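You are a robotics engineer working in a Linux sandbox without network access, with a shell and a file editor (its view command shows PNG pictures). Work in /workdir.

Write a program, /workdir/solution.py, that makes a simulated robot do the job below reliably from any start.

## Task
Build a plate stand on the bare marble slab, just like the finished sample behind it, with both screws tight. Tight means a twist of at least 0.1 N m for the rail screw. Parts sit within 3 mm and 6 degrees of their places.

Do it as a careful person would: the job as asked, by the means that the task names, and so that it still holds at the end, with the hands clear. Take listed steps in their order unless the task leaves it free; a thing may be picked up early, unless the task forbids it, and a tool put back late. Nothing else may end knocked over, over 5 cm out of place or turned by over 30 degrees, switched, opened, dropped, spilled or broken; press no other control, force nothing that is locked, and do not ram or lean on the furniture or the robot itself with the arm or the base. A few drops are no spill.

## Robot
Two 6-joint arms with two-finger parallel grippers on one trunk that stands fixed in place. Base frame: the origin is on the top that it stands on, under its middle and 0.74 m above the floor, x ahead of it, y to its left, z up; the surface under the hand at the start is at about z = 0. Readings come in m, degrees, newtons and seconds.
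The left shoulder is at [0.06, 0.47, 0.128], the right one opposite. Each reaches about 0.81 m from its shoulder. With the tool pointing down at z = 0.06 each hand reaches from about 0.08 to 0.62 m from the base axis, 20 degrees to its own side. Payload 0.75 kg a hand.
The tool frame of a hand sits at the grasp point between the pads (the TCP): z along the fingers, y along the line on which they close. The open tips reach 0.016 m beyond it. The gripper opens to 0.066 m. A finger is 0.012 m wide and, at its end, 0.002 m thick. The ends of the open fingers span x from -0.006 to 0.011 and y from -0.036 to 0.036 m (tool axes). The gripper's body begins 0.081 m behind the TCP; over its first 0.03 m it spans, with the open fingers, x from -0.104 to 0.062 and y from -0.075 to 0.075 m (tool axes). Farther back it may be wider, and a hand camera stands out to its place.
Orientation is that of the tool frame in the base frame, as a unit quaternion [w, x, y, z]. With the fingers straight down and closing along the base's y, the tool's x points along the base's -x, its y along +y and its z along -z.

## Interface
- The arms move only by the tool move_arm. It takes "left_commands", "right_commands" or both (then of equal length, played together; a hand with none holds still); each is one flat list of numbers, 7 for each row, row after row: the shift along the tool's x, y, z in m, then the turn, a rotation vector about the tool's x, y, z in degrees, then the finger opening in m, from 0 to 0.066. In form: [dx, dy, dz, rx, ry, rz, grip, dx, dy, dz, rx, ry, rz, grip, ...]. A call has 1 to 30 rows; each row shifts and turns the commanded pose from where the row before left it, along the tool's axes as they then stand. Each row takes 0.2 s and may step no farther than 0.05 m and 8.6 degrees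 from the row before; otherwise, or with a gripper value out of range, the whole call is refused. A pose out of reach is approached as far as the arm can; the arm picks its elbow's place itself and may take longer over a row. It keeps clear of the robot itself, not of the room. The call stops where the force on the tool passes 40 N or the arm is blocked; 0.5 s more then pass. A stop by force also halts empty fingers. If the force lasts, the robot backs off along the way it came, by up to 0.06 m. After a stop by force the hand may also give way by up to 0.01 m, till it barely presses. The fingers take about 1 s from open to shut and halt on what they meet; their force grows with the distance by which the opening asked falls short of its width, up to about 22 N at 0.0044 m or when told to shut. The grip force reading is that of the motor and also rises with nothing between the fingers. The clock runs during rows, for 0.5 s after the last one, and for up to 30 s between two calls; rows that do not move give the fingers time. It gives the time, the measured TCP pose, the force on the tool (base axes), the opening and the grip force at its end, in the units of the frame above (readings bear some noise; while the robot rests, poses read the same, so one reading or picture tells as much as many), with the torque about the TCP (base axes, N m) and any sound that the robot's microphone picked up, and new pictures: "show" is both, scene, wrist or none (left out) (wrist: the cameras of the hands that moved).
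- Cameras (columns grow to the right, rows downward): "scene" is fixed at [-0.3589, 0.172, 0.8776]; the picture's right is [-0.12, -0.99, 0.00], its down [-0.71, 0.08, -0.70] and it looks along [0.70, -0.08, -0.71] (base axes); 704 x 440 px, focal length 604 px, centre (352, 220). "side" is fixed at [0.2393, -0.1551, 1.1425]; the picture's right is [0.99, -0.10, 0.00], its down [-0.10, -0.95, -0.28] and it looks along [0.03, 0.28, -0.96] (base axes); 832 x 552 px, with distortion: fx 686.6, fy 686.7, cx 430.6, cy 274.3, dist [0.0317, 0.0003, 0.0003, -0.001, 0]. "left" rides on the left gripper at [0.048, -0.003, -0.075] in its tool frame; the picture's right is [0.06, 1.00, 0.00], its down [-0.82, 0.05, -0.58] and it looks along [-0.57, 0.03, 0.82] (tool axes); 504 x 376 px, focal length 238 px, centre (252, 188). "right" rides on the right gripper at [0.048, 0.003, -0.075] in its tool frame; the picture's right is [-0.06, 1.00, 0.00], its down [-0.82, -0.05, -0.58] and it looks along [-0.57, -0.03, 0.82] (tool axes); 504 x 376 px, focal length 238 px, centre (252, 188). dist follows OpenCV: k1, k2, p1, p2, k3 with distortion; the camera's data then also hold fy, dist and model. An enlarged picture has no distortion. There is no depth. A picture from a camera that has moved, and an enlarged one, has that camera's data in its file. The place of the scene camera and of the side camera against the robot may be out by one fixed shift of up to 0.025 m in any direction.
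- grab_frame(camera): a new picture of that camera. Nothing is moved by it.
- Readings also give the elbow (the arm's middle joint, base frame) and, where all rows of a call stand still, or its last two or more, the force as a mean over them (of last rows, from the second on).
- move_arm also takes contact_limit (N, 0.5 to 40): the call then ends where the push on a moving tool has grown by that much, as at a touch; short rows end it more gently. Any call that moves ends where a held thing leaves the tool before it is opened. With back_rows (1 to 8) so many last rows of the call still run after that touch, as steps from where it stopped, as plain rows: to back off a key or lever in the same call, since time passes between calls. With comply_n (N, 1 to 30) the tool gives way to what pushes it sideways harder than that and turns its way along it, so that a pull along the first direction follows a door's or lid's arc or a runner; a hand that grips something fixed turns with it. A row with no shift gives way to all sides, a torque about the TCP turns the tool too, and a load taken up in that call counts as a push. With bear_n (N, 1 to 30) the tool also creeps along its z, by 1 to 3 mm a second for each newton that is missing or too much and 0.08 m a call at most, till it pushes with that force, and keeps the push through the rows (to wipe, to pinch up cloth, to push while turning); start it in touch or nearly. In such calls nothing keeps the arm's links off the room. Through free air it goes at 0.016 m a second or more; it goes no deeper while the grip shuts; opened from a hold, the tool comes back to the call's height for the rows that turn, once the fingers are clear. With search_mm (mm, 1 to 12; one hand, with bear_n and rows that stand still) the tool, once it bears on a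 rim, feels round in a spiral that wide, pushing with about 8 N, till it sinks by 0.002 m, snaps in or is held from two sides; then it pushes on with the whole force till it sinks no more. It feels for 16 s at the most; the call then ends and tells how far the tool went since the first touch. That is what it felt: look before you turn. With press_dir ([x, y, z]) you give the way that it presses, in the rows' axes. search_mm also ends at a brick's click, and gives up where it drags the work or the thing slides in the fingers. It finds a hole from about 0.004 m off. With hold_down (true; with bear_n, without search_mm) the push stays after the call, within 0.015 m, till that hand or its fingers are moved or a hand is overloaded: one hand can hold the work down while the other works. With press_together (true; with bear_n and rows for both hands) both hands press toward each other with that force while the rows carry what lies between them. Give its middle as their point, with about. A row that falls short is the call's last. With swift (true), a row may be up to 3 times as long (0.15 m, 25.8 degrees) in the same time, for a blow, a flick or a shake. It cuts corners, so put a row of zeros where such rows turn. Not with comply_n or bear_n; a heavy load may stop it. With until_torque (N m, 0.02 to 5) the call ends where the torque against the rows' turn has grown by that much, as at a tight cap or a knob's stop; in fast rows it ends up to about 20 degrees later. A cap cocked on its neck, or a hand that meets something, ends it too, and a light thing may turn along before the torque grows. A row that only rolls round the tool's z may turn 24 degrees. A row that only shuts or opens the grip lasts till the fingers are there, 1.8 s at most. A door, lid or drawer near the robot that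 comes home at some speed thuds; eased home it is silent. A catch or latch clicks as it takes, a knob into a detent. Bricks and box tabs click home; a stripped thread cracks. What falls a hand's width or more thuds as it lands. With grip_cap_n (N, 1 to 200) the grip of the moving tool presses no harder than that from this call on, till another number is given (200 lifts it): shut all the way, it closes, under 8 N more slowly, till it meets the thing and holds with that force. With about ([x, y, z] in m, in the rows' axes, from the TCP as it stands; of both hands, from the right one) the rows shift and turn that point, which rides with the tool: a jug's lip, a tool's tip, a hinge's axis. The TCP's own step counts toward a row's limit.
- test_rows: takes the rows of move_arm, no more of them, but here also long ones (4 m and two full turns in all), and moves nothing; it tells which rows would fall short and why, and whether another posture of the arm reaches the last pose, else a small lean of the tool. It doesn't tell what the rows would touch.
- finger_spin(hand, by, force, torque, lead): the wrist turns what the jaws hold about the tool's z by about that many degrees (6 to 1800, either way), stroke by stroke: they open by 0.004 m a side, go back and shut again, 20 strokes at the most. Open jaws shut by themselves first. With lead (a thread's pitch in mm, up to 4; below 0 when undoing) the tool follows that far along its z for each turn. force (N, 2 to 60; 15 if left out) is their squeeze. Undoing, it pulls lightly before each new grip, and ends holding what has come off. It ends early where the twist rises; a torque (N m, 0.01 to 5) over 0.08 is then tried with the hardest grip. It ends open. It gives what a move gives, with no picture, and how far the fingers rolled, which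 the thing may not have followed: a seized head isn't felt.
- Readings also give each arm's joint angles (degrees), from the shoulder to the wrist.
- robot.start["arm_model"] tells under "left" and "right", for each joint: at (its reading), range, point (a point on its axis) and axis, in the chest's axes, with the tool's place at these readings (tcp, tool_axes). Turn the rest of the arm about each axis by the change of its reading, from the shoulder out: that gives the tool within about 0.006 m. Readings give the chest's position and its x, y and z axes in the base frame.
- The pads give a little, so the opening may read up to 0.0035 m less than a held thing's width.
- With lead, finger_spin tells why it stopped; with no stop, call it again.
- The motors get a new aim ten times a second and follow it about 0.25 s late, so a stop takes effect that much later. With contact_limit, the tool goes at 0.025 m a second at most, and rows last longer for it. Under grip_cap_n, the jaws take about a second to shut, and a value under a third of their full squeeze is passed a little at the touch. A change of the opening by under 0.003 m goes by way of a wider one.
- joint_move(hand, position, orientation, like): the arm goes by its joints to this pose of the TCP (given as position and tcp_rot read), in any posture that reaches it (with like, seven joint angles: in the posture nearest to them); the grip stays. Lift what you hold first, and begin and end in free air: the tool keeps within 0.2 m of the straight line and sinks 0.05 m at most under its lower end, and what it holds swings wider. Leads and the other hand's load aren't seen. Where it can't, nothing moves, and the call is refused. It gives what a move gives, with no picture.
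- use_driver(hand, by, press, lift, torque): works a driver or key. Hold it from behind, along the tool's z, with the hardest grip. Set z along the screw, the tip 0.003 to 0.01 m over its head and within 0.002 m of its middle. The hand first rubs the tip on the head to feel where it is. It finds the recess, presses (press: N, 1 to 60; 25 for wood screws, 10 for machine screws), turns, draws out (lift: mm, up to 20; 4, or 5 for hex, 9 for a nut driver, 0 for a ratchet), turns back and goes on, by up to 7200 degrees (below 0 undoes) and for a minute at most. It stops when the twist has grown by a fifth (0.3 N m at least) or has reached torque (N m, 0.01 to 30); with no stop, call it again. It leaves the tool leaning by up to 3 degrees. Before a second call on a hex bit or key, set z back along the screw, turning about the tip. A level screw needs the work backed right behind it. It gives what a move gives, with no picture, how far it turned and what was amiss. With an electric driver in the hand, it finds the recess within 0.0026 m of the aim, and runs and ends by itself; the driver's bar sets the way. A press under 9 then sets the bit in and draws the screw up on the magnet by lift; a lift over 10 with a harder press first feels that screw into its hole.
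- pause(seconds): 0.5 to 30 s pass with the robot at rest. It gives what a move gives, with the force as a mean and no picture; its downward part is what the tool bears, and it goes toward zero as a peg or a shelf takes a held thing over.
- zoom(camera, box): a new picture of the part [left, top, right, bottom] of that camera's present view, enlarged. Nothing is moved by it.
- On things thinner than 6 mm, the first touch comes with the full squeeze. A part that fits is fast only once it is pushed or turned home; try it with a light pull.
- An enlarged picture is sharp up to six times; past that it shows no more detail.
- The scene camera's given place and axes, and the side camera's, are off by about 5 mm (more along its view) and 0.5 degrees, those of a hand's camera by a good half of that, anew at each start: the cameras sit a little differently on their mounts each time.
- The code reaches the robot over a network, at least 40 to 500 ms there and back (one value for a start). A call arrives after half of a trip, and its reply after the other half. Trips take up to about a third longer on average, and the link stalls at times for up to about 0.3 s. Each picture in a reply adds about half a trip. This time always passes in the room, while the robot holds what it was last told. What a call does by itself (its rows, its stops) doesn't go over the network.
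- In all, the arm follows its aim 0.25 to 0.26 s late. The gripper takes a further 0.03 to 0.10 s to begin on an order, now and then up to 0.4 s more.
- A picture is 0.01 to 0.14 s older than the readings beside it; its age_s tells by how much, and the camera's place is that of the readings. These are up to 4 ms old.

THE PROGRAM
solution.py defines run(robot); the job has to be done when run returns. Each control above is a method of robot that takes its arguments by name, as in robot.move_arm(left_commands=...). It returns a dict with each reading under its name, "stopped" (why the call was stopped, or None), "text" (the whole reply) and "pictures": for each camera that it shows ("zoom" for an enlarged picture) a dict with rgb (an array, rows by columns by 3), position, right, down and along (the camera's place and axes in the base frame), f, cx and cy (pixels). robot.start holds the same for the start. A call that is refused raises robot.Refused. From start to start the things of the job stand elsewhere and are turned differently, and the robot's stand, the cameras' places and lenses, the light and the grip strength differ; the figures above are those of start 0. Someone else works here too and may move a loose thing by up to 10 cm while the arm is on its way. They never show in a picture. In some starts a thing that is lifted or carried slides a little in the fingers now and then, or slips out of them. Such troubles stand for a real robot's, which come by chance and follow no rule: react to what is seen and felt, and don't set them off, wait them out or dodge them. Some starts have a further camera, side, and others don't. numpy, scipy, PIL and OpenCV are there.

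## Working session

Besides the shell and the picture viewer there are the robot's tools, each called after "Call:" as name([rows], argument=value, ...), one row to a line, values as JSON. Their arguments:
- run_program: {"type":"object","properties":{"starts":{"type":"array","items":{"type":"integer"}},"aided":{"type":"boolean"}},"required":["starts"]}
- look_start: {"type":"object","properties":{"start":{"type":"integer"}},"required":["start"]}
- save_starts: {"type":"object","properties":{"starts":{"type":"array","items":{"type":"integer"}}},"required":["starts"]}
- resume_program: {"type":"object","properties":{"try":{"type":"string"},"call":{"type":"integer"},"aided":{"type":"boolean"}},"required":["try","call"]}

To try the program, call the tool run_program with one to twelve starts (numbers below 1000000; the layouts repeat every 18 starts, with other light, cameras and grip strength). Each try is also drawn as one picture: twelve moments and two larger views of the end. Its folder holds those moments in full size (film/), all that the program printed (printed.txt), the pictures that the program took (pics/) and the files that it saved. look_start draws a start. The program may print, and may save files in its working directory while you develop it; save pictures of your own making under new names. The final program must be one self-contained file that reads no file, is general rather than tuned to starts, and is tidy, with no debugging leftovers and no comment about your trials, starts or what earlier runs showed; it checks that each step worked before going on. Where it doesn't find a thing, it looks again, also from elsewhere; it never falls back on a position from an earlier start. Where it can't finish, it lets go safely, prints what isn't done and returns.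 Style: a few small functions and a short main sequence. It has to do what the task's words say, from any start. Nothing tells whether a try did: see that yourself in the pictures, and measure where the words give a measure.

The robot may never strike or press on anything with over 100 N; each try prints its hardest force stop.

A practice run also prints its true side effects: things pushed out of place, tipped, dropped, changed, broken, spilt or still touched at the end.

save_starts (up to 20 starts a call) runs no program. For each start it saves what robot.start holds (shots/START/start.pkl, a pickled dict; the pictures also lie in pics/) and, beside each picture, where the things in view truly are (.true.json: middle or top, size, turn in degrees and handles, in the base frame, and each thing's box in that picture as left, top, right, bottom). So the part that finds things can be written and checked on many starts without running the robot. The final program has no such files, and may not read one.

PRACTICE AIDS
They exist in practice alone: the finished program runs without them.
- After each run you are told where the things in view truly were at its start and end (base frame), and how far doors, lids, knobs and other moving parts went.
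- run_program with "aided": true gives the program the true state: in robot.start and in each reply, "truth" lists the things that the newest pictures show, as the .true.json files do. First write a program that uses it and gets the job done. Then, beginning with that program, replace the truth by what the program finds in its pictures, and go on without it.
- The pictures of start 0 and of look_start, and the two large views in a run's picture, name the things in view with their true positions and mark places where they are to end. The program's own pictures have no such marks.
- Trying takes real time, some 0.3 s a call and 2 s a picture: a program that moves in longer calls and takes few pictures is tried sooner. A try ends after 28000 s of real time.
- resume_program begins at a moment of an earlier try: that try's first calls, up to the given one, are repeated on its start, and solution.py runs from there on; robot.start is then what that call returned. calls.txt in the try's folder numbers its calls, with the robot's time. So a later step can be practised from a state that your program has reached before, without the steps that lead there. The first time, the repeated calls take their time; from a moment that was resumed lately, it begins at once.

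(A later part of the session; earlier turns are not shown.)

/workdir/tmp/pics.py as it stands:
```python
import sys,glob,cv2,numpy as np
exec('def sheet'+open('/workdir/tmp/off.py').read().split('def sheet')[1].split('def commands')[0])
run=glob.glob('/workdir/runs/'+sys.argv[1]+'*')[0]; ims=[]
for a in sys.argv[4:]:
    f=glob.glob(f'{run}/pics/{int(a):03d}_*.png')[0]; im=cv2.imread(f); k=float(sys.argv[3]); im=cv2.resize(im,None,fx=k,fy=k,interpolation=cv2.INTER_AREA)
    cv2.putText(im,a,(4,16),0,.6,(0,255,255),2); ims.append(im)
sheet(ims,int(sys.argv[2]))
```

```bash
cd /workdir && ls runs | tail -14; cat runs/060_start210/printed.txt; ls runs/060_start210/pics | tr '\n' ' ' | head -c 3500; echo; cat runs/060_start202/printed.txt; ls runs/060_start202/pics | tr '\n' ' ' | tail -c 800
```

```text
059_start77
059_start85
060_start200
060_start201
060_start202
060_start203
060_start204
060_start205
060_start206
060_start207
060_start208
060_start209
060_start210
060_start211
That did not work: a screw does not come tight
A screw is tight, with a twist of 0.35 N m.
A screw is tight, with a twist of 0.34 N m.
000_left.json 000_left.png 000_right.json 000_right.png 000_scene.json 000_scene.png 000_side.json 000_side.png 003_left.json 003_left.png 006_left.json 006_left.png 008_left.json 008_left.png 011_left.json 011_left.png 014_left.json 014_left.png 016_left.json 016_left.png 019_left.json 019_left.png 022_left.json 022_left.png 024_left.json 024_left.png 027_left.json 027_left.png 029_left.json 029_left.png 032_left.json 032_left.png 034_left.json 034_left.png 039_left.json 039_left.png 042_left.json 042_left.png 053_left.json 053_left.png 062_left.json 062_left.png 068_left.json 068_left.png 070_left.json 070_left.png 081_left.json 081_left.png 084_left.json 084_left.png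 088_left.json 088_left.png 090_left.json 090_left.png 096_left.json 096_left.png 1014_left.json 1014_left.png 1015_zoom.json 1015_zoom.png 1019_left.json 1019_left.png 1020_zoom.json 1020_zoom.png 1024_left.json 1024_left.png 1034_left.json 1034_left.png 1035_zoom.json 1035_zoom.png 1039_left.json 1039_left.png 1040_zoom.json 1040_zoom.png 1044_left.json 1044_left.png 105_left.json 105_left.png 109_left.json 109_left.png 1112_left.json 1112_left.png 1113_zoom.json 1113_zoom.png 1117_left.json 1117_left.png 1118_zoom.json 1118_zoom.png 111_left.json 111_left.png 1122_left.json 1122_left.png 1131_left.json 1131_left.png 1132_zoom.json 1132_zoom.png 1136_left.json 1136_left.png 1137_zoom.json 1137_zoom.png 1142_left.json 1142_left.png 1206_left.json 1206_left.png 1207_zoom.json 1207_zoom.png 1211_left.json 1211_left.png 1212_zoom.json 1212_zoom.png 1215_left.json 1215_left.png 121_left.json 121_left.png 1224_left.json 1224_left.png 1225_zoom.json 1225_zoom.png 1229_left.json 1229_left.png 1230_zoom.json 1230_zoom.png 1234_left.json 1234_left.png 124_left.json 124_left.png 1306_left.json 1306_left.png 1308_left.json 1308_left.png 1312_left.json 1312_left.png 1314_left.json 1314_left.png 1329_left.json 1329_left.png 132_left.json 132_left.png 1331_zoom.json 1331_zoom.png 1335_left.json 1335_left.png 1336_zoom.json 1336_zoom.png 1339_left.json 1339_left.png 1349_left.json 1349_left.png 1350_zoom.json 1350_zoom.png 1354_left.json 1354_left.png 1355_zoom.json 1355_zoom.png 1359_left.json 1359_left.png 140_left.json 140_left.png 1423_left.json 1423_left.png 1424_zoom.json 1424_zoom.png 1428_left.json 1428_left.png 1429_zoom.json 1429_zoom.png 1432_left.json 1432_left.png 1441_left.json 1441_left.png 1442_zoom.json 1442_zoom.png 1446_left.json 1446_left.png 1447_zoom.json 1447_zoom.png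 1451_left.json 1451_left.png 145_left.json 145_left.png 1515_left.json 1515_left.png 1516_zoom.json 1516_zoom.png 1520_left.json 1520_left.png 1521_zoom.json 1521_zoom.png 1524_left.json 1524_left.png 1533_left.json 1533_left.png 1534_zoom.json 1534_zoom.png 1538_left.json 1538_left.png 1539_zoom.json 1539_zoom.png 1543_left.json 1543_left.png 154_left.json 154_left.png 155_zoom.json 155_zoom.png 1607_left.json 1607_left.png 1608_zoom.json 1608_zoom.png 1612_left.json 1612_left.png 1613_zoom.json 1613_zoom.png 1616_left.json 1616_left.png 1625_left.json 1625_left.png 1626_zoom.json 1626_zoom.png 1630_left.json 1630_left.png 1631_zoom.json 1631_zoom.png 1635_left.json 1635_left.png 1699_left.json 1699_left.png 1700_zoom.json 1700_zoom.png 1704_left.json 1704_left.png 1705_zoom.json 1705_zoom.png 1708_left.json 1708_left.png 1717_left.json 1717_left.png 1718_zoom.json 1718_zoom.png 1722_left.json 1722_left.png 1723_zoom.json 1723_zoom.png 1728_left.json 1728_left.png 173_left.json 173_left.png 175_lef
That did not work: stopped in row 3 (left hand): the held thing left the tool; the commanded pose is now the measured one
That did not work: the screwdriver is not where it was
That did not work: the hand can't get at the screwdriver
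That did not work: the hand can't get at the screwdriver
That did not work: the hand can't get at the screwdriver
That did not work: the hand can't get at the screwdriver
Stopped (giving up). Not done: placing a peg, placing a peg, placing a peg, placing a peg, placing a peg, placing a peg, placing a peg, placing a peg, placing a peg, placing a peg, tightening a screw, tightening a screw
son 177_left.png 178_zoom.json 178_zoom.png 195_left.json 195_left.png 197_left.json 197_left.png 200_left.json 200_left.png 259_left.json 259_left.png 261_left.json 261_left.png 280_left.json 280_left.png 289_left.json 289_left.png 290_zoom.json 290_zoom.png 303_left.json 303_left.png 305_left.json 305_left.png 307_left.json 307_left.png 364_left.json 364_left.png 366_left.json 366_left.png 383_left.json 383_left.png 385_left.json 385_left.png 389_left.json 389_left.png 392_left.json 392_left.png 408_left.json 408_left.png 415_left.json 415_left.png 418_left.json 418_left.png 424_left.json 424_left.png 427_left.json 427_left.png 433_left.json 433_left.png 436_left.json 436_left.png 442_left.json 442_left.png 445_left.json 445_left.png 447_left.json 447_left.png 449_left.json 449_left.png 
```

```bash
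cd /workdir && ls runs/060_start210/pics | grep zoom.png | sed 's/_.*//' | sort -n | tr '\n' ' '; echo; head -c 1500 runs/060_start210/calls.txt; ls runs/060_start210
```

```text
155 204 349 354 368 373 444 449 462 468 538 543 558 563 633 638 651 656 724 729 744 749 820 826 840 845 919 924 937 942 1015 1020 1035 1040 1113 1118 1132 1137 1207 1212 1225 1230 1331 1336 1350 1355 1424 1429 1442 1447 1516 1521 1534 1539 1608 1613 1626 1631 1700 1705 1718 1723 1768 1773 1786 1791 
1 0.8 s joint_move
2 4.5 s move_arm
3 5.3 s move_arm
4 7.2 s move_arm
5 8.0 s move_arm
6 10.1 s move_arm
7 10.9 s move_arm
8 13.3 s move_arm
9 14.1 s move_arm
10 16.6 s move_arm
11 17.4 s move_arm
12 20.4 s move_arm
13 21.2 s move_arm
14 23.4 s move_arm
15 24.2 s move_arm
16 29.4 s move_arm
17 30.2 s move_arm
18 33.0 s move_arm
19 33.8 s move_arm
20 37.3 s move_arm
21 38.0 s move_arm
22 39.9 s move_arm
23 40.7 s move_arm
24 42.5 s move_arm
25 43.4 s move_arm
26 45.2 s move_arm
27 46.0 s move_arm
28 51.8 s test_rows
29 55.4 s move_arm
30 56.6 s move_arm
31 57.4 s move_arm
32 58.7 s move_arm
33 59.5 s move_arm
34 60.5 s move_arm
35 61.9 s move_arm
36 63.3 s move_arm
37 65.4 s move_arm
38 67.4 s move_arm
39 68.6 s move_arm
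40 71.2 s move_arm
41 72.4 s move_arm
42 73.2 s move_arm
43 74.8 s move_arm
44 76.1 s move_arm
45 77.7 s move_arm
46 78.9 s move_arm
47 80.5 s move_arm
48 81.7 s move_arm
49 82.5 s move_arm
50 82.8 s test_rows
51 84.0 s move_arm
52 88.0 s move_arm
53 89.2 s move_arm
54 90.0 s move_arm
55 91.5 s move_arm
56 92.3 s move_arm
57 93.5 s move_arm
58 94.9 s move_arm
59 96.3 s move_arm
60 97.5 s move_arm
61 99.5 s move_arm
62 100.8 s move_arm
63 105.6 s move_arm
64 106.4 s move_arm
65 108.0 s move_arm
66 109.2 s move_arm
67 110.0 s move_arm
68 111.7 s move_arm
69 113.1 s move_arm
70 113.9 s move_arm
71 116.0 s move_arm
72 116.7 s move_arm
73 118.8 s move_arm
74 120.2 s move_arm
75 121.8 s move_arm
76 123.2 s move_arm
77 124.0 s move_arm
78 125.5 s move_arm
79 126.9 s calls.txt
film
film.png
pics
printed.txt
solution.py
```

```bash
cd /workdir && python3 tmp/pics.py 060_start210 6 0.45 349 354 368 373 444 449 462 468 538 543 1132 1137 1207 1212 1225 1230 1331 1336 1350 1355 1424 1429 1442 1447 1516 1521 1608 1613 1700 1705 && python3 -c "
import cv2;print(cv2.imread('/workdir/tmp/a.png').shape)"
```

```text
(845, 1362, 3)
```

View /workdir/tmp/a.png

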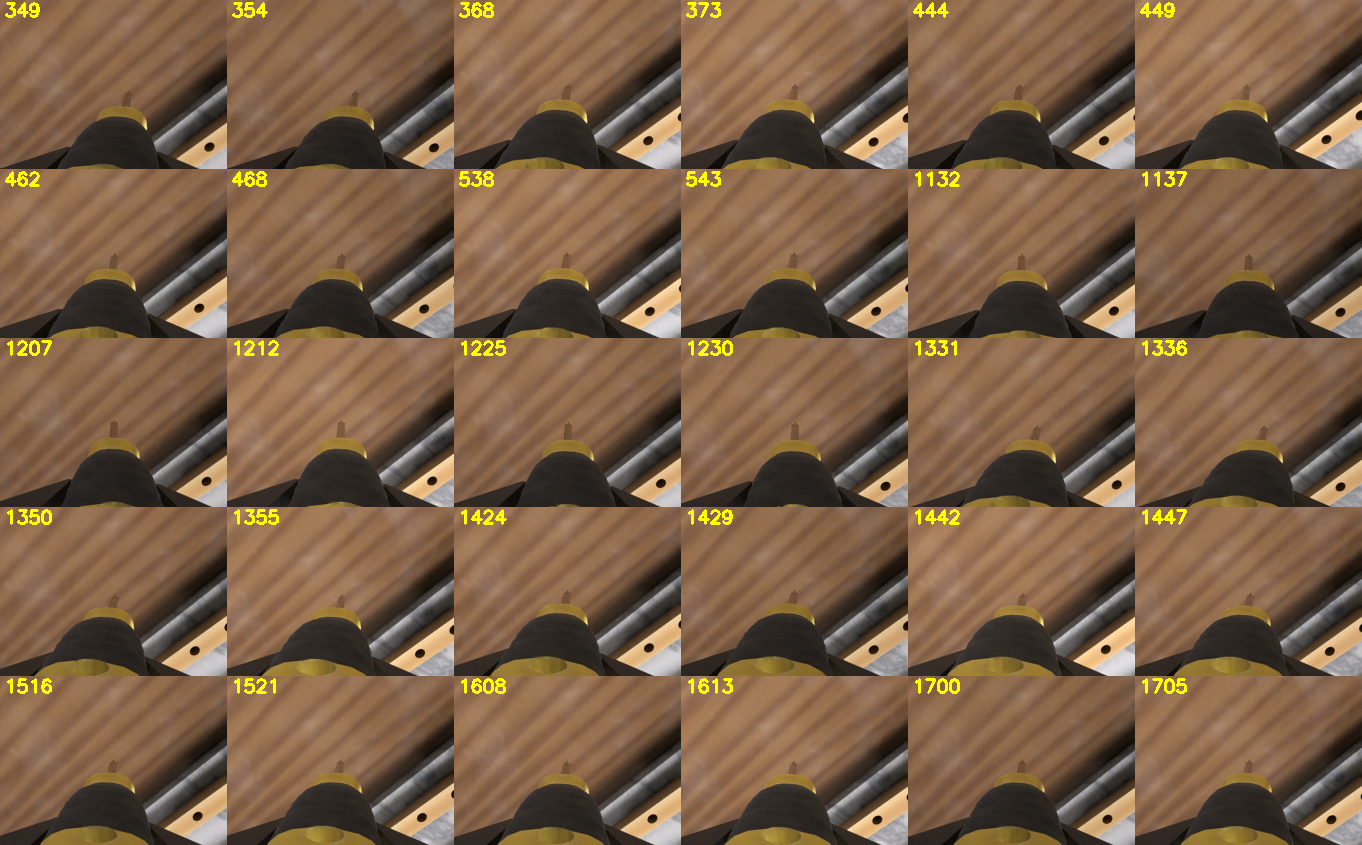

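```bash
cd /workdir && ls runs/060_start210/pics | grep png | sed 's/_left.png//;s/_zoom.png/z/' | sort -n | tr '\n' ' ' | head -c 700; echo;  ls runs/060_start211/pics | grep png | sed 's/_left.png//;s/_zoom.png/z/' | sort -n | tr '\n' ' ' | head -c 700; python3 tmp/pics.py 060_start210 3 0.9 154 155 173 175 178 195 197 203 204
```

```text
000 000_right.png 000_scene.png 000_side.png 003 006 008 011 014 016 019 022 024 027 029 032 034 039 042 053 062 068 070 081 084 088 090 096 105 109 111 121 124 132 140 145 154 155z 173 175 178 194 203 204z 215 217 220 278 280 297 299 301 303 307 309 323 325 329 332 348 349z 353 354z 357 367 368z 372 373z 377 443 444z 448 449z 452 461 462z 466 468z 472 537 538z 542 543z 547 557 558z 562 563z 567 632 633z 637 638z 641 650 651z 655 656z 661 723 724z 728 729z 733 743 744z 748 749z 753 819 820z 825 826z 830 839 840z 844 845z 849 918 919z 923 924z 928 936 937z 941 942z 946 1014 1015z 1019 1020z 1024 1034 1035z 1039 1040z 1044 1112 1113z 1117 1118z 1122 1131 1132z 1136 1137z 1142 1206 1207z 1211 1
000 000_right.png 000_scene.png 000_side.png 005 007 010 012 015 017 020 023 025 028 031 033 036 039 041 044 049 061 074 081 083 093 096 102 105 111 113 116 119 122 125 130 138 143 145 154 158 163 166 171 179 184 193 194z 205 207 209 268 270 288 297 298z 308 311 313 371 373 390 392 396 398 414 415z 419 420z 423 433 434z 438 439z 443 472 473z 477 478z 482 491 492z 496 497z 501 540 542 545 554 569 572 581 593 597 606 614 617 626 635 638 646 650 658 662 672 682 687 696 705 710 719 727 732 742 750 755 763 771 Traceback (most recent call last):
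  File "/workdir/tmp/pics.py", line 5, in <module>
    f=glob.glob(f'{run}/pics/{int(a):03d}_*.png')[0]; im=cv2.imread(f); k=float(sys.argv[3]); im=cv2.resize(im,None,fx=k,fy=k,interpolation=cv2.INTER_AREA)
      ~~~~~~~~~~~~~~~~~~~~~~~~~~~~~~~~~~~~~~~~~~~^^^
IndexError: list index out of range
```

```bash
cd /workdir && sed -n 170,232p runs/060_start210/calls.txt | tr '\n' ';'; python3 tmp/pics.py 060_start210 3 0.9 154 155 173 175 178 194 203 204 215
```

```text
170 264.1 s move_arm;171 264.9 s move_arm;172 265.1 s zoom;173 266.8 s move_arm;174 268.1 s move_arm;175 269.3 s move_arm;176 270.5 s move_arm;177 271.7 s move_arm;178 272.9 s move_arm;179 274.5 s move_arm;180 275.7 s move_arm;181 277.1 s move_arm;182 277.9 s move_arm;183 279.6 s move_arm;184 280.4 s move_arm;185 286.3 s move_arm;186 287.1 s move_arm;187 288.7 s move_arm;188 289.9 s move_arm;189 291.1 s move_arm;190 292.3 s move_arm;191 293.7 s move_arm;192 294.9 s move_arm;193 296.5 s move_arm;194 297.7 s move_arm;195 299.1 s move_arm;196 300.3 s move_arm;197 301.5 s move_arm;198 302.7 s move_arm;199 303.9 s move_arm;200 307.5 s move_arm;201 308.7 s move_arm;202 312.3 s move_arm;203 313.9 s move_arm;204 315.1 s move_arm;205 318.7 s move_arm;206 319.9 s move_arm;207 323.6 s move_arm;208 325.2 s move_arm;209 326.4 s move_arm;210 330.0 s move_arm;211 331.2 s move_arm;212 334.9 s move_arm;213 336.5 s move_arm;214 337.7 s move_arm;215 341.3 s move_arm;216 342.5 s move_arm;217 346.1 s move_arm;218 347.5 s move_arm;219 348.7 s move_arm;220 352.3 s move_arm;221 353.5 s move_arm;222 357.2 s move_arm;223 358.6 s move_arm;224 359.8 s move_arm;225 363.4 s move_arm;226 364.6 s move_arm;227 368.2 s move_arm;228 369.6 s move_arm;229 370.8 s move_arm;230 374.4 s move_arm;231 375.6 s move_arm;232 379.2 s move_arm;
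```

View /workdir/tmp/a.png

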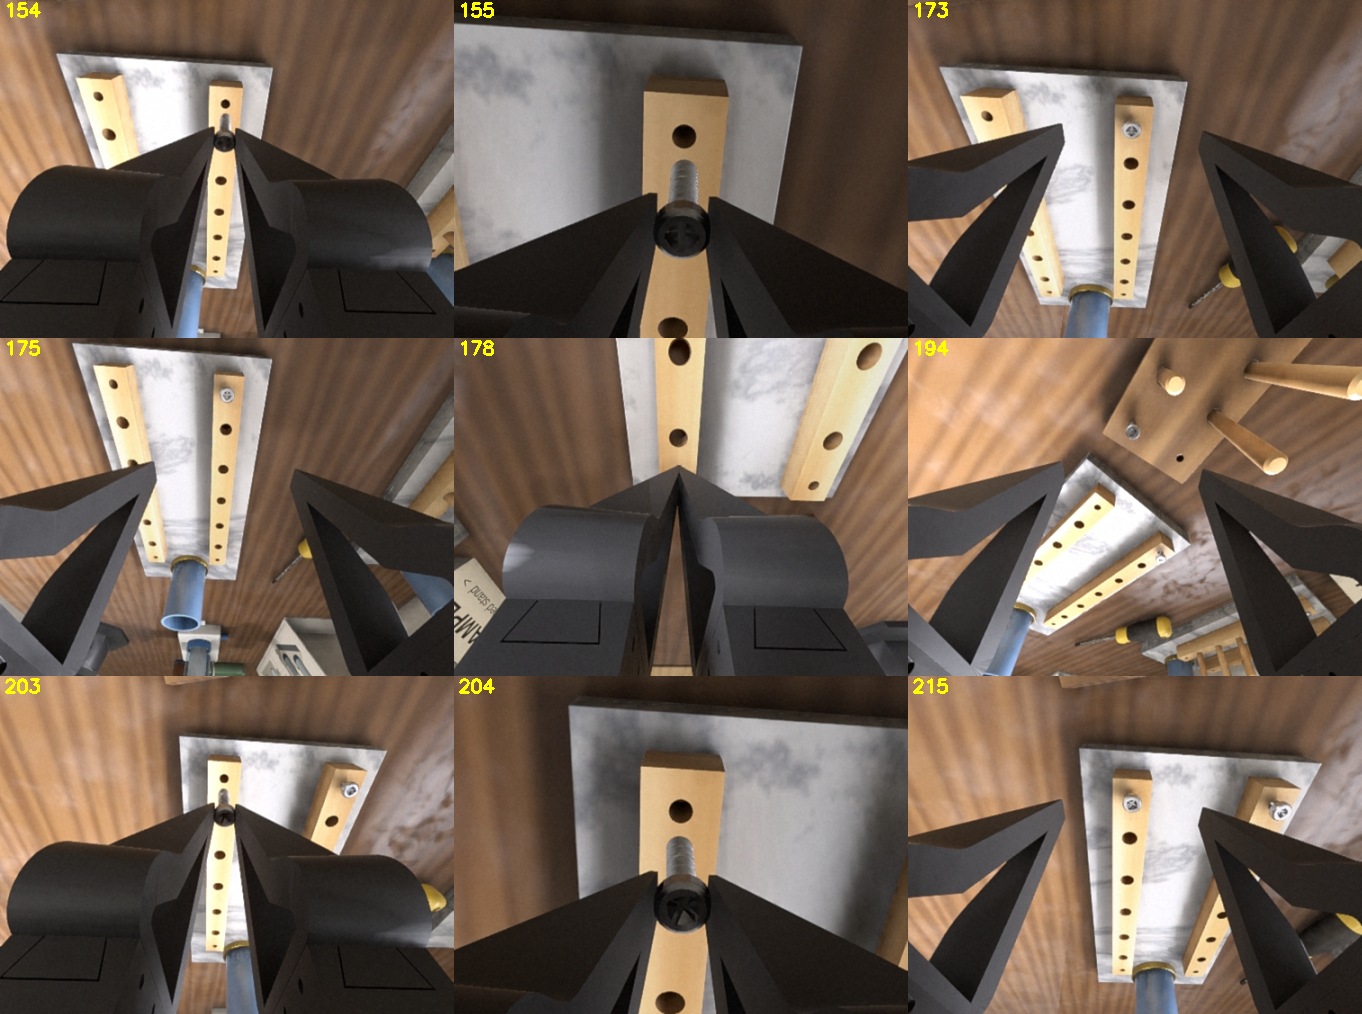

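```bash
cd /workdir && wc -l runs/060_start2*/calls.txt; grep zoom runs/060_start210/calls.txt | cut -d' ' -f1 | tr '\n' ' '; echo; grep zoom runs/060_start211/calls.txt | cut -d' ' -f1 | tr '\n' ' '; echo;  grep zoom runs/060_start209/calls.txt | cut -d' ' -f1 | tr '\n' ' '; echo; ls runs/060_start209/pics | grep zoom.png | sed 's/_.*//' | sort -n | tr '\n' ' '; cat runs/060_start210/pics/178_left.json
```

```text
   755 runs/060_start200/calls.txt
   750 runs/060_start201/calls.txt
   404 runs/060_start202/calls.txt
   783 runs/060_start203/calls.txt
   733 runs/060_start204/calls.txt
   863 runs/060_start205/calls.txt
   719 runs/060_start206/calls.txt
  1031 runs/060_start207/calls.txt
   917 runs/060_start208/calls.txt
   883 runs/060_start209/calls.txt
  2004 runs/060_start210/calls.txt
   713 runs/060_start211/calls.txt
 10555 total
128 172 305 310 323 328 396 401 414 419 487 492 506 511 579 584 597 602 668 673 687 692 762 767 781 786 858 863 876 881 953 958 972 977 1049 1054 1068 1073 1141 1146 1159 1164 1263 1268 1282 1287 1355 1360 1373 1378 1446 1451 1464 1469 1537 1542 1555 1560 1628 1633 1646 1651 1695 1700 1713 1718 
161 256 366 371 384 389 422 427 440 445 
192 293 403 408 422 427 470 475 488 493 
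227 337 453 458 473 478 523 528 541 546 {"position": [0.3897, 0.0664, 0.1551], "right": [-0.9995, 0.0051, -0.03], "down": [-0.013, 0.8205, 0.5714], "along": [0.0276, 0.5715, -0.8201], "f": 238.4, "cx": 252.0, "cy": 188.0, "age_s": 0.096}
```

```bash
cd /workdir && sed -n 127,172p runs/060_start210/calls.txt | awk '{printf "%s %.1f %s; ", $1, $2-p, $4; p=$2}'; echo; echo; sed -n 172,205p runs/060_start210/calls.txt | awk '{printf "%s %.1f %s; ", $1, $2-p, $4; p=$2}'; echo; grep -h "touch" runs/058_start*/trace.txt | awk '{print $3, $5}' | head -150 | tr '\n' ';'
```

```text
127 199.6 move_arm; 128 0.2 zoom; 129 1.4 move_arm; 130 1.4 move_arm; 131 1.6 move_arm; 132 1.4 move_arm; 133 1.4 move_arm; 134 1.4 move_arm; 135 1.6 move_arm; 136 1.4 move_arm; 137 1.2 move_arm; 138 1.2 move_arm; 139 1.2 move_arm; 140 1.2 move_arm; 141 1.6 move_arm; 142 1.2 move_arm; 143 1.4 move_arm; 144 0.8 move_arm; 145 1.6 move_arm; 146 0.8 move_arm; 147 6.1 move_arm; 148 0.8 move_arm; 149 1.7 move_arm; 150 1.2 move_arm; 151 1.4 move_arm; 152 1.4 move_arm; 153 1.6 move_arm; 154 1.2 move_arm; 155 1.2 move_arm; 156 1.1 move_arm; 157 1.5 move_arm; 158 1.4 move_arm; 159 0.1 test_rows; 160 1.4 move_arm; 161 5.1 move_arm; 162 1.2 move_arm; 163 0.8 move_arm; 164 1.8 move_arm; 165 1.5 move_arm; 166 1.5 move_arm; 167 1.3 move_arm; 168 1.8 move_arm; 169 1.2 move_arm; 170 2.2 move_arm; 171 0.8 move_arm; 172 0.2 zoom; 

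172 265.1 zoom; 173 1.7 move_arm; 174 1.3 move_arm; 175 1.2 move_arm; 176 1.2 move_arm; 177 1.2 move_arm; 178 1.2 move_arm; 179 1.6 move_arm; 180 1.2 move_arm; 181 1.4 move_arm; 182 0.8 move_arm; 183 1.7 move_arm; 184 0.8 move_arm; 185 5.9 move_arm; 186 0.8 move_arm; 187 1.6 move_arm; 188 1.2 move_arm; 189 1.2 move_arm; 190 1.2 move_arm; 191 1.4 move_arm; 192 1.2 move_arm; 193 1.6 move_arm; 194 1.2 move_arm; 195 1.4 move_arm; 196 1.2 move_arm; 197 1.2 move_arm; 198 1.2 move_arm; 199 1.2 move_arm; 200 3.6 move_arm; 201 1.2 move_arm; 202 3.6 move_arm; 203 1.6 move_arm; 204 1.2 move_arm; 205 3.6 move_arm; 
-0.5 -15.0;9.8 0;-0.3 -15.0;3.8 0;-0.5 -15.0;9.8 0;-0.5 -15.0;4.1 0;-2.5 -15.0;2.5 0;0.3 -15.0;1.7 0;-0.4 -15.0;9.9 0;-0.1 -15.0;3.7 0;-0.5 -15.0;9.9 0;-0.6 -15.0;4.2 0;-0.8 -15.0;2.4 0;-0.3 -15.0;2.4 0;-0.4 -15.0;9.9 0;-0.4 -15.0;4.1 0;-0.6 -15.0;9.9 0;-0.4 -15.0;3.9 0;-1.0 -15.0;2.1 0;-0.2 -15.0;1.7 0;-0.4 -15.0;9.9 0;-0.2 -15.0;4.0 0;-0.4 -15.0;9.8 0;0.0 -15.0;3.8 0;-0.5 -15.0;1.9 0;-0.3 -15.0;1.6 0;-0.3 -15.0;9.8 0;-0.7 -15.0;4.1 0;-0.3 -15.0;9.7 0;-0.3 -15.0;4.0 0;-1.7 -15.0;1.6 0;-0.1 -15.0;1.7 0;-0.9 -15.0;10.0 0;8.1 -15.0;-1.7 0;-1.0 -15.0;7.5 0;-0.6 -15.0;3.9 0;-0.8 -15.0;9.7 0;-0.7 -15.0;3.9 0;0.6 -15.0;2.3 0;0.8 -15.0;1.6 0;-0.6 -15.0;9.9 0;-0.7 -15.0;4.0 0;-0.6 -15.0;10.0 0;-0.7 -15.0;4.2 0;-0.6 -15.0;2.8 0;0.1 -15.0;2.8 0;-0.6 -15.0;2.2 0;-0.9 -15.0;10.1 0;-0.7 -15.0;5.0 0;-0.9 -15.0;10.1 0;-0.6 -15.0;3.7 0;-0.7 -15.0;1.9 0;0.7 -15.0;4.1 0;-0.1 -15.0;9.9 0;-0.2 -15.0;4.1 0;0.3 -15.0;9.7 0;-0.0 -15.0;3.8 0;-2.1 -15.0;1.9 0;0.3 -15.0;1.7 0;0.0 -15.0;9.7 0;-0.3 -15.0;3.9 0;-0.4 -15.0;9.8 0;-0.3 -15.0;4.3 0;0.2 -15.0;3.1 0;-0.0 -15.0;3.6 0;-0.1 -15.0;1.2 0;-0.2 -15.0;9.8 0;-0.2 -15.0;4.1 0;-0.4 -15.0;9.9 0;-0.2 -15.0;3.9 0;0.2 -15.0;3.7 0;-0.1 -15.0;1.5 0;-0.3 -15.0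;1.6 0;-0.5 -15.0;9.8 0;-0.4 -15.0;3.9 0;-0.6 -15.0;9.9 0;-0.7 -15.0;3.8 0;
```

```bash
cd /workdir && python3 tmp/pics.py 060_start202 3 0.9 383 385 389 392 408 415 418 424 427; tail -5 runs/060_start202/calls.txt; grep -h "survey screwdriver\|calibrated" runs/058_start*/trace.txt | cut -c1-150 | head -40
```

```text
400 696.9 s move_arm
401 698.0 s move_arm
402 699.7 s move_arm
403 700.6 s joint_move
404 703.7 s move_arm
19 calibrated [ 0.   0.3 -0.  -1.2  3.2 -0.1] [341.9   3.    0.    0.    0.    0.2] misfit 0.72 n 9
375 survey screwdriver [537.7  10.2  -7.7]
396 survey screwdriver [519.9   6.1   3. ]
551 survey screwdriver [523.1  12.8  -0. ]
19 calibrated [ 0.  -0.3 -0.1  5.6 -0.2  4.4] [336.3 -13.3   0.    0.    0.   -1.8] misfit 0.81 n 9
326 survey screwdriver [453.7 -55.2  -6.5]
470 survey screwdriver [457.8 -55.3  -7.3]
19 calibrated [0.  0.2 0.2 1.4 1.3 1.1] [341.6  -2.8   0.    0.    0.   -0.3] misfit 0.61 n 9
554 survey screwdriver [531.9 -32.1 -16.1]
575 survey screwdriver [512.2 -35.8  -3.7]
726 survey screwdriver [514.3 -28.3  -4.5]
20 calibrated [ 0.   0.  -0.1 -4.2 -0.   0. ] [361.   10.1   0.    0.    0.    1.3] misfit 0.65 n 9
308 survey screwdriver [544.4  -7.4 -27.4]
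329 survey screwdriver [516.8   0.7 -11.6]
473 survey screwdriver [522.1   8.  -12.3]
20 calibrated [ 0.  -0.3 -0.1  3.2  1.5  4.3] [338.5  -7.6   0.    0.    0.   -0.8] misfit 0.57 n 9
315 survey screwdriver [463.9  78.9  20.4]
472 survey screwdriver [469.3  82.2  16.2]
20 calibrated [ 0.   0.4 -0.2 -1.1  3.3 -0.4] [342.    2.9   0.    0.    0.    0.2] misfit 0.61 n 9
412 survey screwdriver [537.8  10.3  -7.9]
546 survey screwdriver [526.   10.2  -6.4]
19 calibrated [ 0.   0.6 -0.1 -5.2  1.2  7.2] [358.2  13.4   0.    0.    0.    1.5] misfit 0.69 n 9
323 survey screwdriver [496.2 -27.2  14.5]
566 survey screwdriver [498.3 -26.9  13.8]
19 calibrated [ 0.  -0.2 -0.2  0.3  0.3  2.3] [349.1  -0.5   0.    0.    0.   -0.2] misfit 0.63 n 9
342 survey screwdriver [498.5 -19.   -5.3]
502 survey screwdriver [501.4 -14.5  -2. ]
21 calibrated [ 0.   0.4  0.3 -3.  -2.1 -3.5] [262.1  55.3   0.    0.    0.    0.9] misfit 0.54 n 9
313 survey screwdriver [404.5 134.8  13.1]
466 survey screwdriver [408.1 135.3  12.2]
19 calibrated [0.  0.3 0.2 1.4 1.2 1. ] [341.9  -3.3   0.    0.    0.   -0.2] misfit 0.75 n 9
336 survey screwdriver [531.6 -32.  -15.8]
357 survey screwdriver [510.6 -38.3  -4.9]
616 survey screwdriver [505.9 -30.3  -6.2]
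21 calibrated [ 0.  -0.   0.3 -0.9  0.7  3.2] [249.3   1.1   0.    0.    0.    0.3] misfit 0.61 n 9
376 survey screwdriver [374.1 -65.4  23.8]
614 survey screwdriver [381.5 -62.8  18.3]
19 calibrated [ 0.   0.2 -0.1 -4.2 -0.  -0.2] [360.9  10.    0.    0.    0.    1.3] misfit 0.66 n 9
365 survey screwdriver [544.   -6.5 -27.3]
386 survey screwdriver [519.4   5.8  -8.7]
```

View /workdir/tmp/a.png

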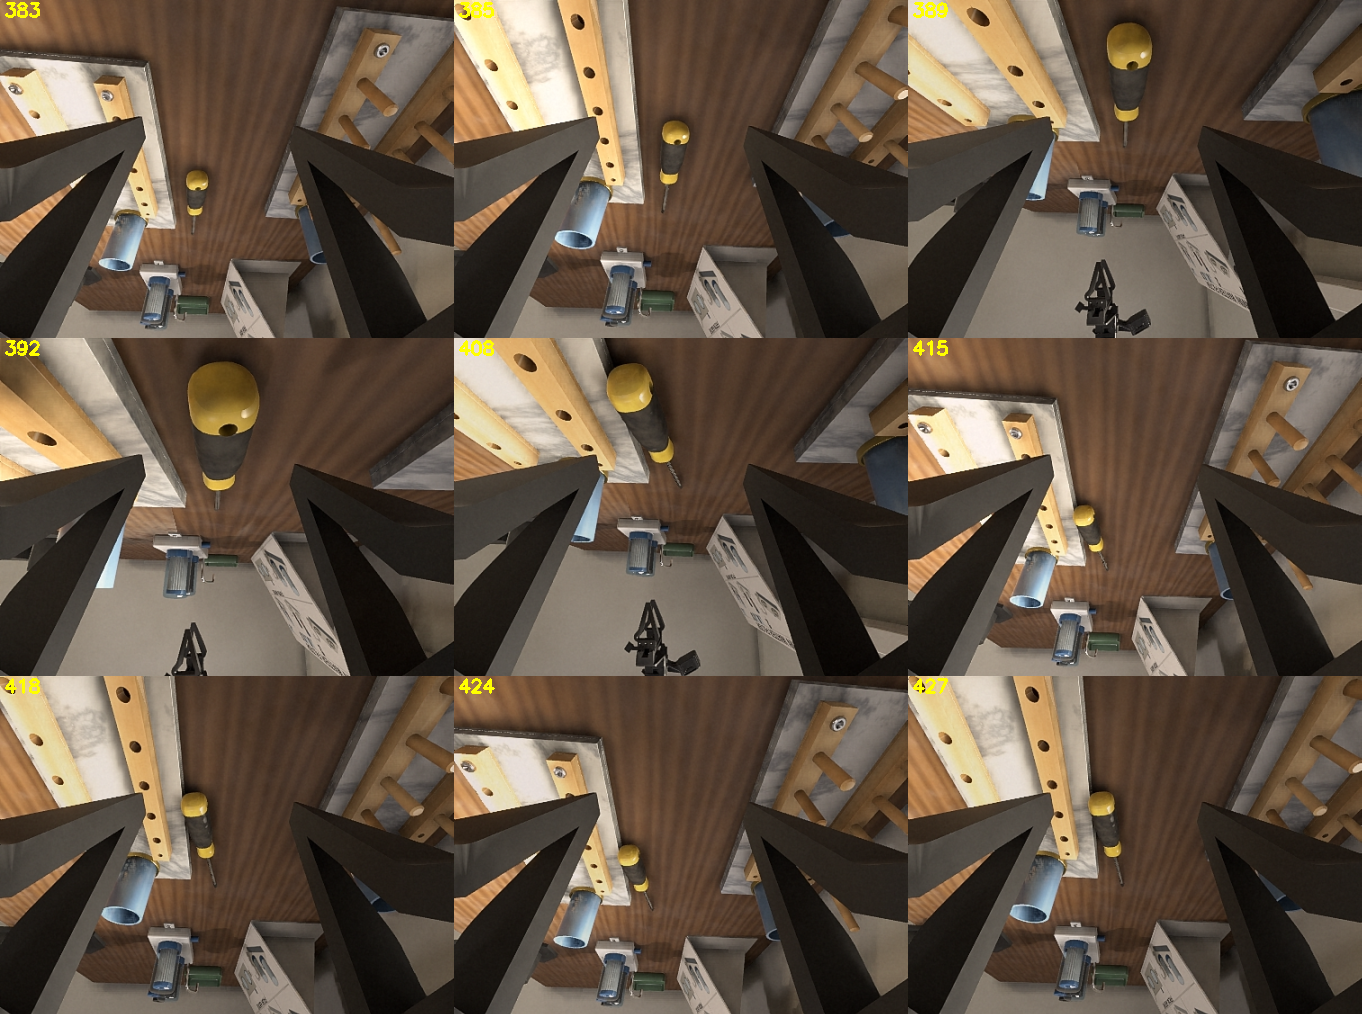

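```bash
cd /workdir && ls -t tmp | head -50 | tr '\n' ' '; echo; grep -l choose_grip tmp/*.py; cat tmp/ed.py; grep -h "calibrated\|survey beaker" runs/0*_start{5,11,23,29,77,9,81,63}/trace.txt 2>/dev/null | cut -c1-200 | tail -12
```

```text
a.png b.png pics.py e20.py tip6.py tip5.py tipset2.pkl tip4.py slabmove.py e19.py scr6.py scr4.py o2 blk2_b.pkl o1 blk2_a.pkl blk2.py blk.py scr5.py scr3.py scr2.py scr.py e18.py st_now.py e17.py dev.py rd.py lag3.py lag2.pkl lag2.py lag.py hov.py pol.py tip3.py tip2.py tipset.pkl e1.py mkst.py tips.py samp.py e16.py e15.py e14.py an29.py p5.py an28.py p4.py e13.py ed.py p3.py 
tmp/dev.py
tmp/e6.py
tmp/t_plan.py
def sub(f,a,b,n=1):
    s=open(f).read(); assert a in s,(f,a); open(f,'w').write(s.replace(a,b) if n==0 else s.replace(a,b,n))
def cut(f,a,b,new=''):
    s=open(f).read(); i=s.index(a); j=s.index(b,i) if b else len(s); open(f,'w').write(s[:i]+new+s[j:])
A,B,C,D,E,F='src/a_base.py','src/b_vision.py','src/c_things.py','src/d_motion.py','src/e_survey.py','src/f_parts.py'; G,H='src/g_driver.py','src/h_job.py'
19 calibrated [ 0.   0.3  0.4 -3.  -2.1 -3.7] [262.1  55.2   0.    0.    0.    0.9] misfit 0.66 n 9
35 survey beaker [398.5 239.8  -0. ] rail [408.6 438.7  -0.7] rail [318.5 403.1 173.7] block [107.5 292.6   1.6]
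19 calibrated [ 0.   0.4  0.3 -3.  -2.  -3.7] [261.8  55.6   0.    0.    0.    0.9] misfit 0.68 n 9
35 survey beaker [398.2 239.6   0. ] rail [408.1 438.6  -0.6] rail [317.9 403.  173.7] block [107.1 292.4   1.5]
19 calibrated [ 0.   0.4  0.3 -3.  -2.1 -3.6] [262.5  55.    0.    0.    0.    0.9] misfit 0.71 n 9
35 survey beaker [399.2 239.5   0. ] rail [409.  438.7  -0.6] rail [318.9 403.  173.8] block [107.5 291.6   1.4]
20 calibrated [ 0.   0.4  0.3 -3.  -2.1 -3.7] [262.2  55.    0.    0.    0.    0.9] misfit 0.67 n 9
34 survey beaker [398.5 239.1  -0. ] rail [408.4 438.4  -0.7] rail [318.3 402.8 173.7] block [107.5 292.5   1.5]
21 calibrated [ 0.   0.4  0.3 -3.  -2.1 -3.5] [262.1  55.3   0.    0.    0.    0.9] misfit 0.54 n 9
30 survey beaker [398.2 240.1  -0. ] rail [408.2 438.9  -0.7] rail [318.1 403.3 173.7] block [107.1 292.    1.7]
19 calibrated [ 0.   0.2  0.4 -3.  -2.1 -3.7] [262.1  55.4   0.    0.    0.    0.9] misfit 0.80 n 9
27 survey beaker [398.3 240.3   0. ] rail [408.5 439.   -0.7] rail [318.4 403.3 173.8] block [107.4 292.5   1.6]
```

```bash
cd /workdir && cat tmp/t_plan.py; cat tmp/off.py | head -60; for s in $(ls -d runs/0*_start* | awk -F_start '{print $2%18, $0}' | awk '$1==5||$1==11{print $2}'); do [ -f $s/trace.txt ] && echo $s $(grep -h "survey beaker" $s/trace.txt | cut -c1-200); done | tail
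```

```text
exec(open('/workdir/tmp/off.py').read())
import json,time
def layout(s):
    T={}
    for f in glob.glob(f'/workdir/shots/{s}/pics/*.true.json'):
        d=json.load(open(f)); d=d if isinstance(d,list) else d.get('things',d)
        for t in d: T[(t['name'],tuple(t['centre']))]=t
    return list(T.values())
class FakeArm:
    pose=np.eye(4)
    def can_reach(s,t): return True
rng=np.random.default_rng(int(sys.argv[1]) if len(sys.argv)>1 else 0)
for s in range(18):
    T=layout(s); sx={9:(.25,.05),13:(.25,0)}.get(s,(.35,0))
    W=on_table(*rng.uniform(-.02,.02,2),rng.uniform(-.06,.06)) if len(sys.argv)>1 else np.eye(4)
    b=Bench(FakeArm()); b.slab.settle(TABLE,W@shift(*sx))
    g=lambda n:[t for t in T if n in t['name']]
    b.beaker.settle(TABLE,W@shift(*g('cutlery')[0]['centre'][:2]))
    for r,t in zip(b.rails,g('beech')): r.settle(TABLE,W@on_table(*t['centre'][:2],np.radians(t['yaw']-90)))
    L,S=(np.mean([t['centre'][:2] for t in g(n)],0) for n in ('long peg','short peg'))
    b.block.settle(TABLE,W@on_table(*(L+S)/2,np.arctan2(*(L-S)[::-1])))
    out=[]; t0=time.time()
    for p in b.parts:
        try:
            spin,grip=choose_grip(b,p); k=[i for i,G in enumerate(p.grips) if G is grip][0]
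            tool=p.pose@spin@grip; room=b.room(without=p); c=clearance(room,hand_points(p.gap),[tool]); st,ang=placing(b,p,grip,room)
            out.append('%s%d q%d,%d c%d >%d'%(p.name[0],k,*np.degrees(inverse(tool)[[3,5]]),c*1000,np.degrees(ang)-90))
        except Trouble as e: out.append(p.name.upper()+'!!')
        p.base,p.seat=p.support,p.home
    print(s,' | '.join(out[:6]+out[9:11]+out[14:]),[o for o in out if '!' in o],'%.0fs'%(time.time()-t0))
import sys,pickle; sys.path.insert(0,'/workdir')
import numpy as np,cv2
exec(open('/workdir/src/a_base.py').read())
import glob
for f in sorted(glob.glob('/workdir/src/[b-y]_*.py')): exec(compile(open(f).read(),f,'exec'))
np.set_printoptions(suppress=True,linewidth=200,precision=2)
Arm.anchor=lambda s:None
def load(run):
    d=pickle.load(open(f'/workdir/runs/{run}/log.pkl','rb'))
    class R: start=d['start']
    arm=Arm(R); arm.nominal=arm.mount; views=[]
    for i,(n,k,r) in enumerate(d['log']):
        if 'left_position' in r: arm.take(r)
        if 'left' in r.get('pictures',{}):
            v=View(arm,r['pictures']['left']); v.raw=r['pictures']['left']['rgb']; v.truth=r.get('truth'); v.i=i+1; v.opening=arm.opening; views.append(v)
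    if d.get('offsets') is not None: arm.offsets,arm.mount,arm.stand=d['offsets'],d['mount'],d.get('stand',np.eye(4))
    return d,arm,views
def draw(v,placed=None,model=None,k=2,im=None,col=None,gamma=1):
    if im is None: im=cv2.resize((255*(v.raw[:,:,::-1]/255.)**gamma).astype('u1'),None,fx=k,fy=k,interpolation=cv2.INTER_CUBIC)
    if model is None: return im
    E=model(inv(placed)[:3,3]); vis,found,seen,n=find_edges(v,placed,E,2)
    at=v.pixels(apply(placed,E[:,:3])); good=found&(norm(seen-at,axis=1)<1)
    for p,a,g in zip((at+.5)*k-.5,vis,good):
        if abs(p).max()<4000: cv2.circle(im,tuple((p*8).astype(int)),9,col or ((0,255,0) if g else (0,0,255) if a else (255,0,0)),-1,cv2.LINE_AA,3)
    return im
def sheet(ims,cols,out='/workdir/tmp/a.png'):
    H=max(i.shape[0] for i in ims);W=max(i.shape[1] for i in ims)
    ims=[np.pad(i if i.ndim==3 else np.dstack([i]*3),((0,H-i.shape[0]),(0,W-i.shape[1]),(0,0))) for i in ims]
    while len(ims)%cols: ims.append(np.zeros_like(ims[0]))
    cv2.imwrite(out,np.vstack([np.hstack(ims[i:i+cols]) for i in range(0,len(ims),cols)]))
def commands(d):
    t=read_tool(d['start']); C=tool_pose(t[:3,3]+[0,0,.004],0); out=[]
    global JOINT_LOW
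    JOINT_LOW=JOINT_LOW-.3
    for n,k,r in d['log']:
        if n=='move_arm' and 'left_commands' in k:
            for x in np.reshape(k['left_commands'],(-1,7)): C=C@from_vector(np.r_[x[:3],np.radians(x[3:6])])
        if n=='joint_move': w,x,y,z=k['orientation']; C=pose(k['position'],Rotation.from_quat([x,y,z,w]).as_matrix())
        out.append(C)
    return out
def load7(s):
    d,arm,views=load(f'007_start{s}'); arm.offsets,arm.mount,arm.stand,slab=pickle.load(open('/workdir/tmp/cal8.pkl','rb'))[s]
    return d,arm,views,slab
def vec(M): e=to_vector(M); return np.r_[e[:3]*1000,np.degrees(e[3:])].round(2)
def bundle(V,make,x,scale,reaches=(4,3,2,2)):
    """make(x,eye)->edges in world; fits x over views"""
    x=np.array(x,float)
    for reach in reaches:
        rows=[]
        for v in V:
            C=v.camera; eye=C[:3,3]; E=make(x,eye); vis,fo,seen,n=find_edges(v,inv(C),E,reach)
            if fo.sum()>5: rows.append((v,inv(C),eye,len(E),fo,seen[fo],n[fo]))
        def err(x):
            out=[]
            for v,P,eye,N,fo,seen,n in rows:
                E=make(x,eye); out.append(((v.pixels(apply(P,E[fo,:3]))-seen)*n).sum(1))
            return np.concatenate(out)
        x=least_squares(err,x,loss='cauchy',f_scale=.4,x_scale=scale,diff_step=None).x
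    return x,err(x)
runs/036_start11 28 survey beaker [518. 147. -0.] rail [357.8 325.8 160.2] rail [476.4 314.3 19.6] block [196.3 341.4 -6. ]
runs/036_start5 30 survey beaker [491.3 114.4 -0. ] rail [506. 307.5 18.4] rail [361.8 353.3 176.2] block [205.4 320.8 0.9] 47 survey beaker [543.7 71.3 -0. ]
runs/053_start23 27 survey beaker [490.8 113.5 -0. ] rail [506. 308.3 18.5] rail [361. 353.1 176.2] block [204.6 320.1 0.8]
runs/053_start29 28 survey beaker [516.9 146. -0. ] rail [357.3 325.2 160. ] rail [476.6 313. 19.5] block [195.6 341.2 -6.1]
runs/058_start77 27 survey beaker [489.7 113.3 0. ] rail [505.6 308.5 18.4] rail [360.5 353. 176.1] block [203.7 320.5 0.7]
runs/059_start77 29 survey beaker [491.3 113.1 -0. ] rail [505.5 308.4 18.5] rail [361.3 352.8 176.2] block [204.6 320.2 0.9] 48 survey beaker [555.6 65.1 -0. ]
```

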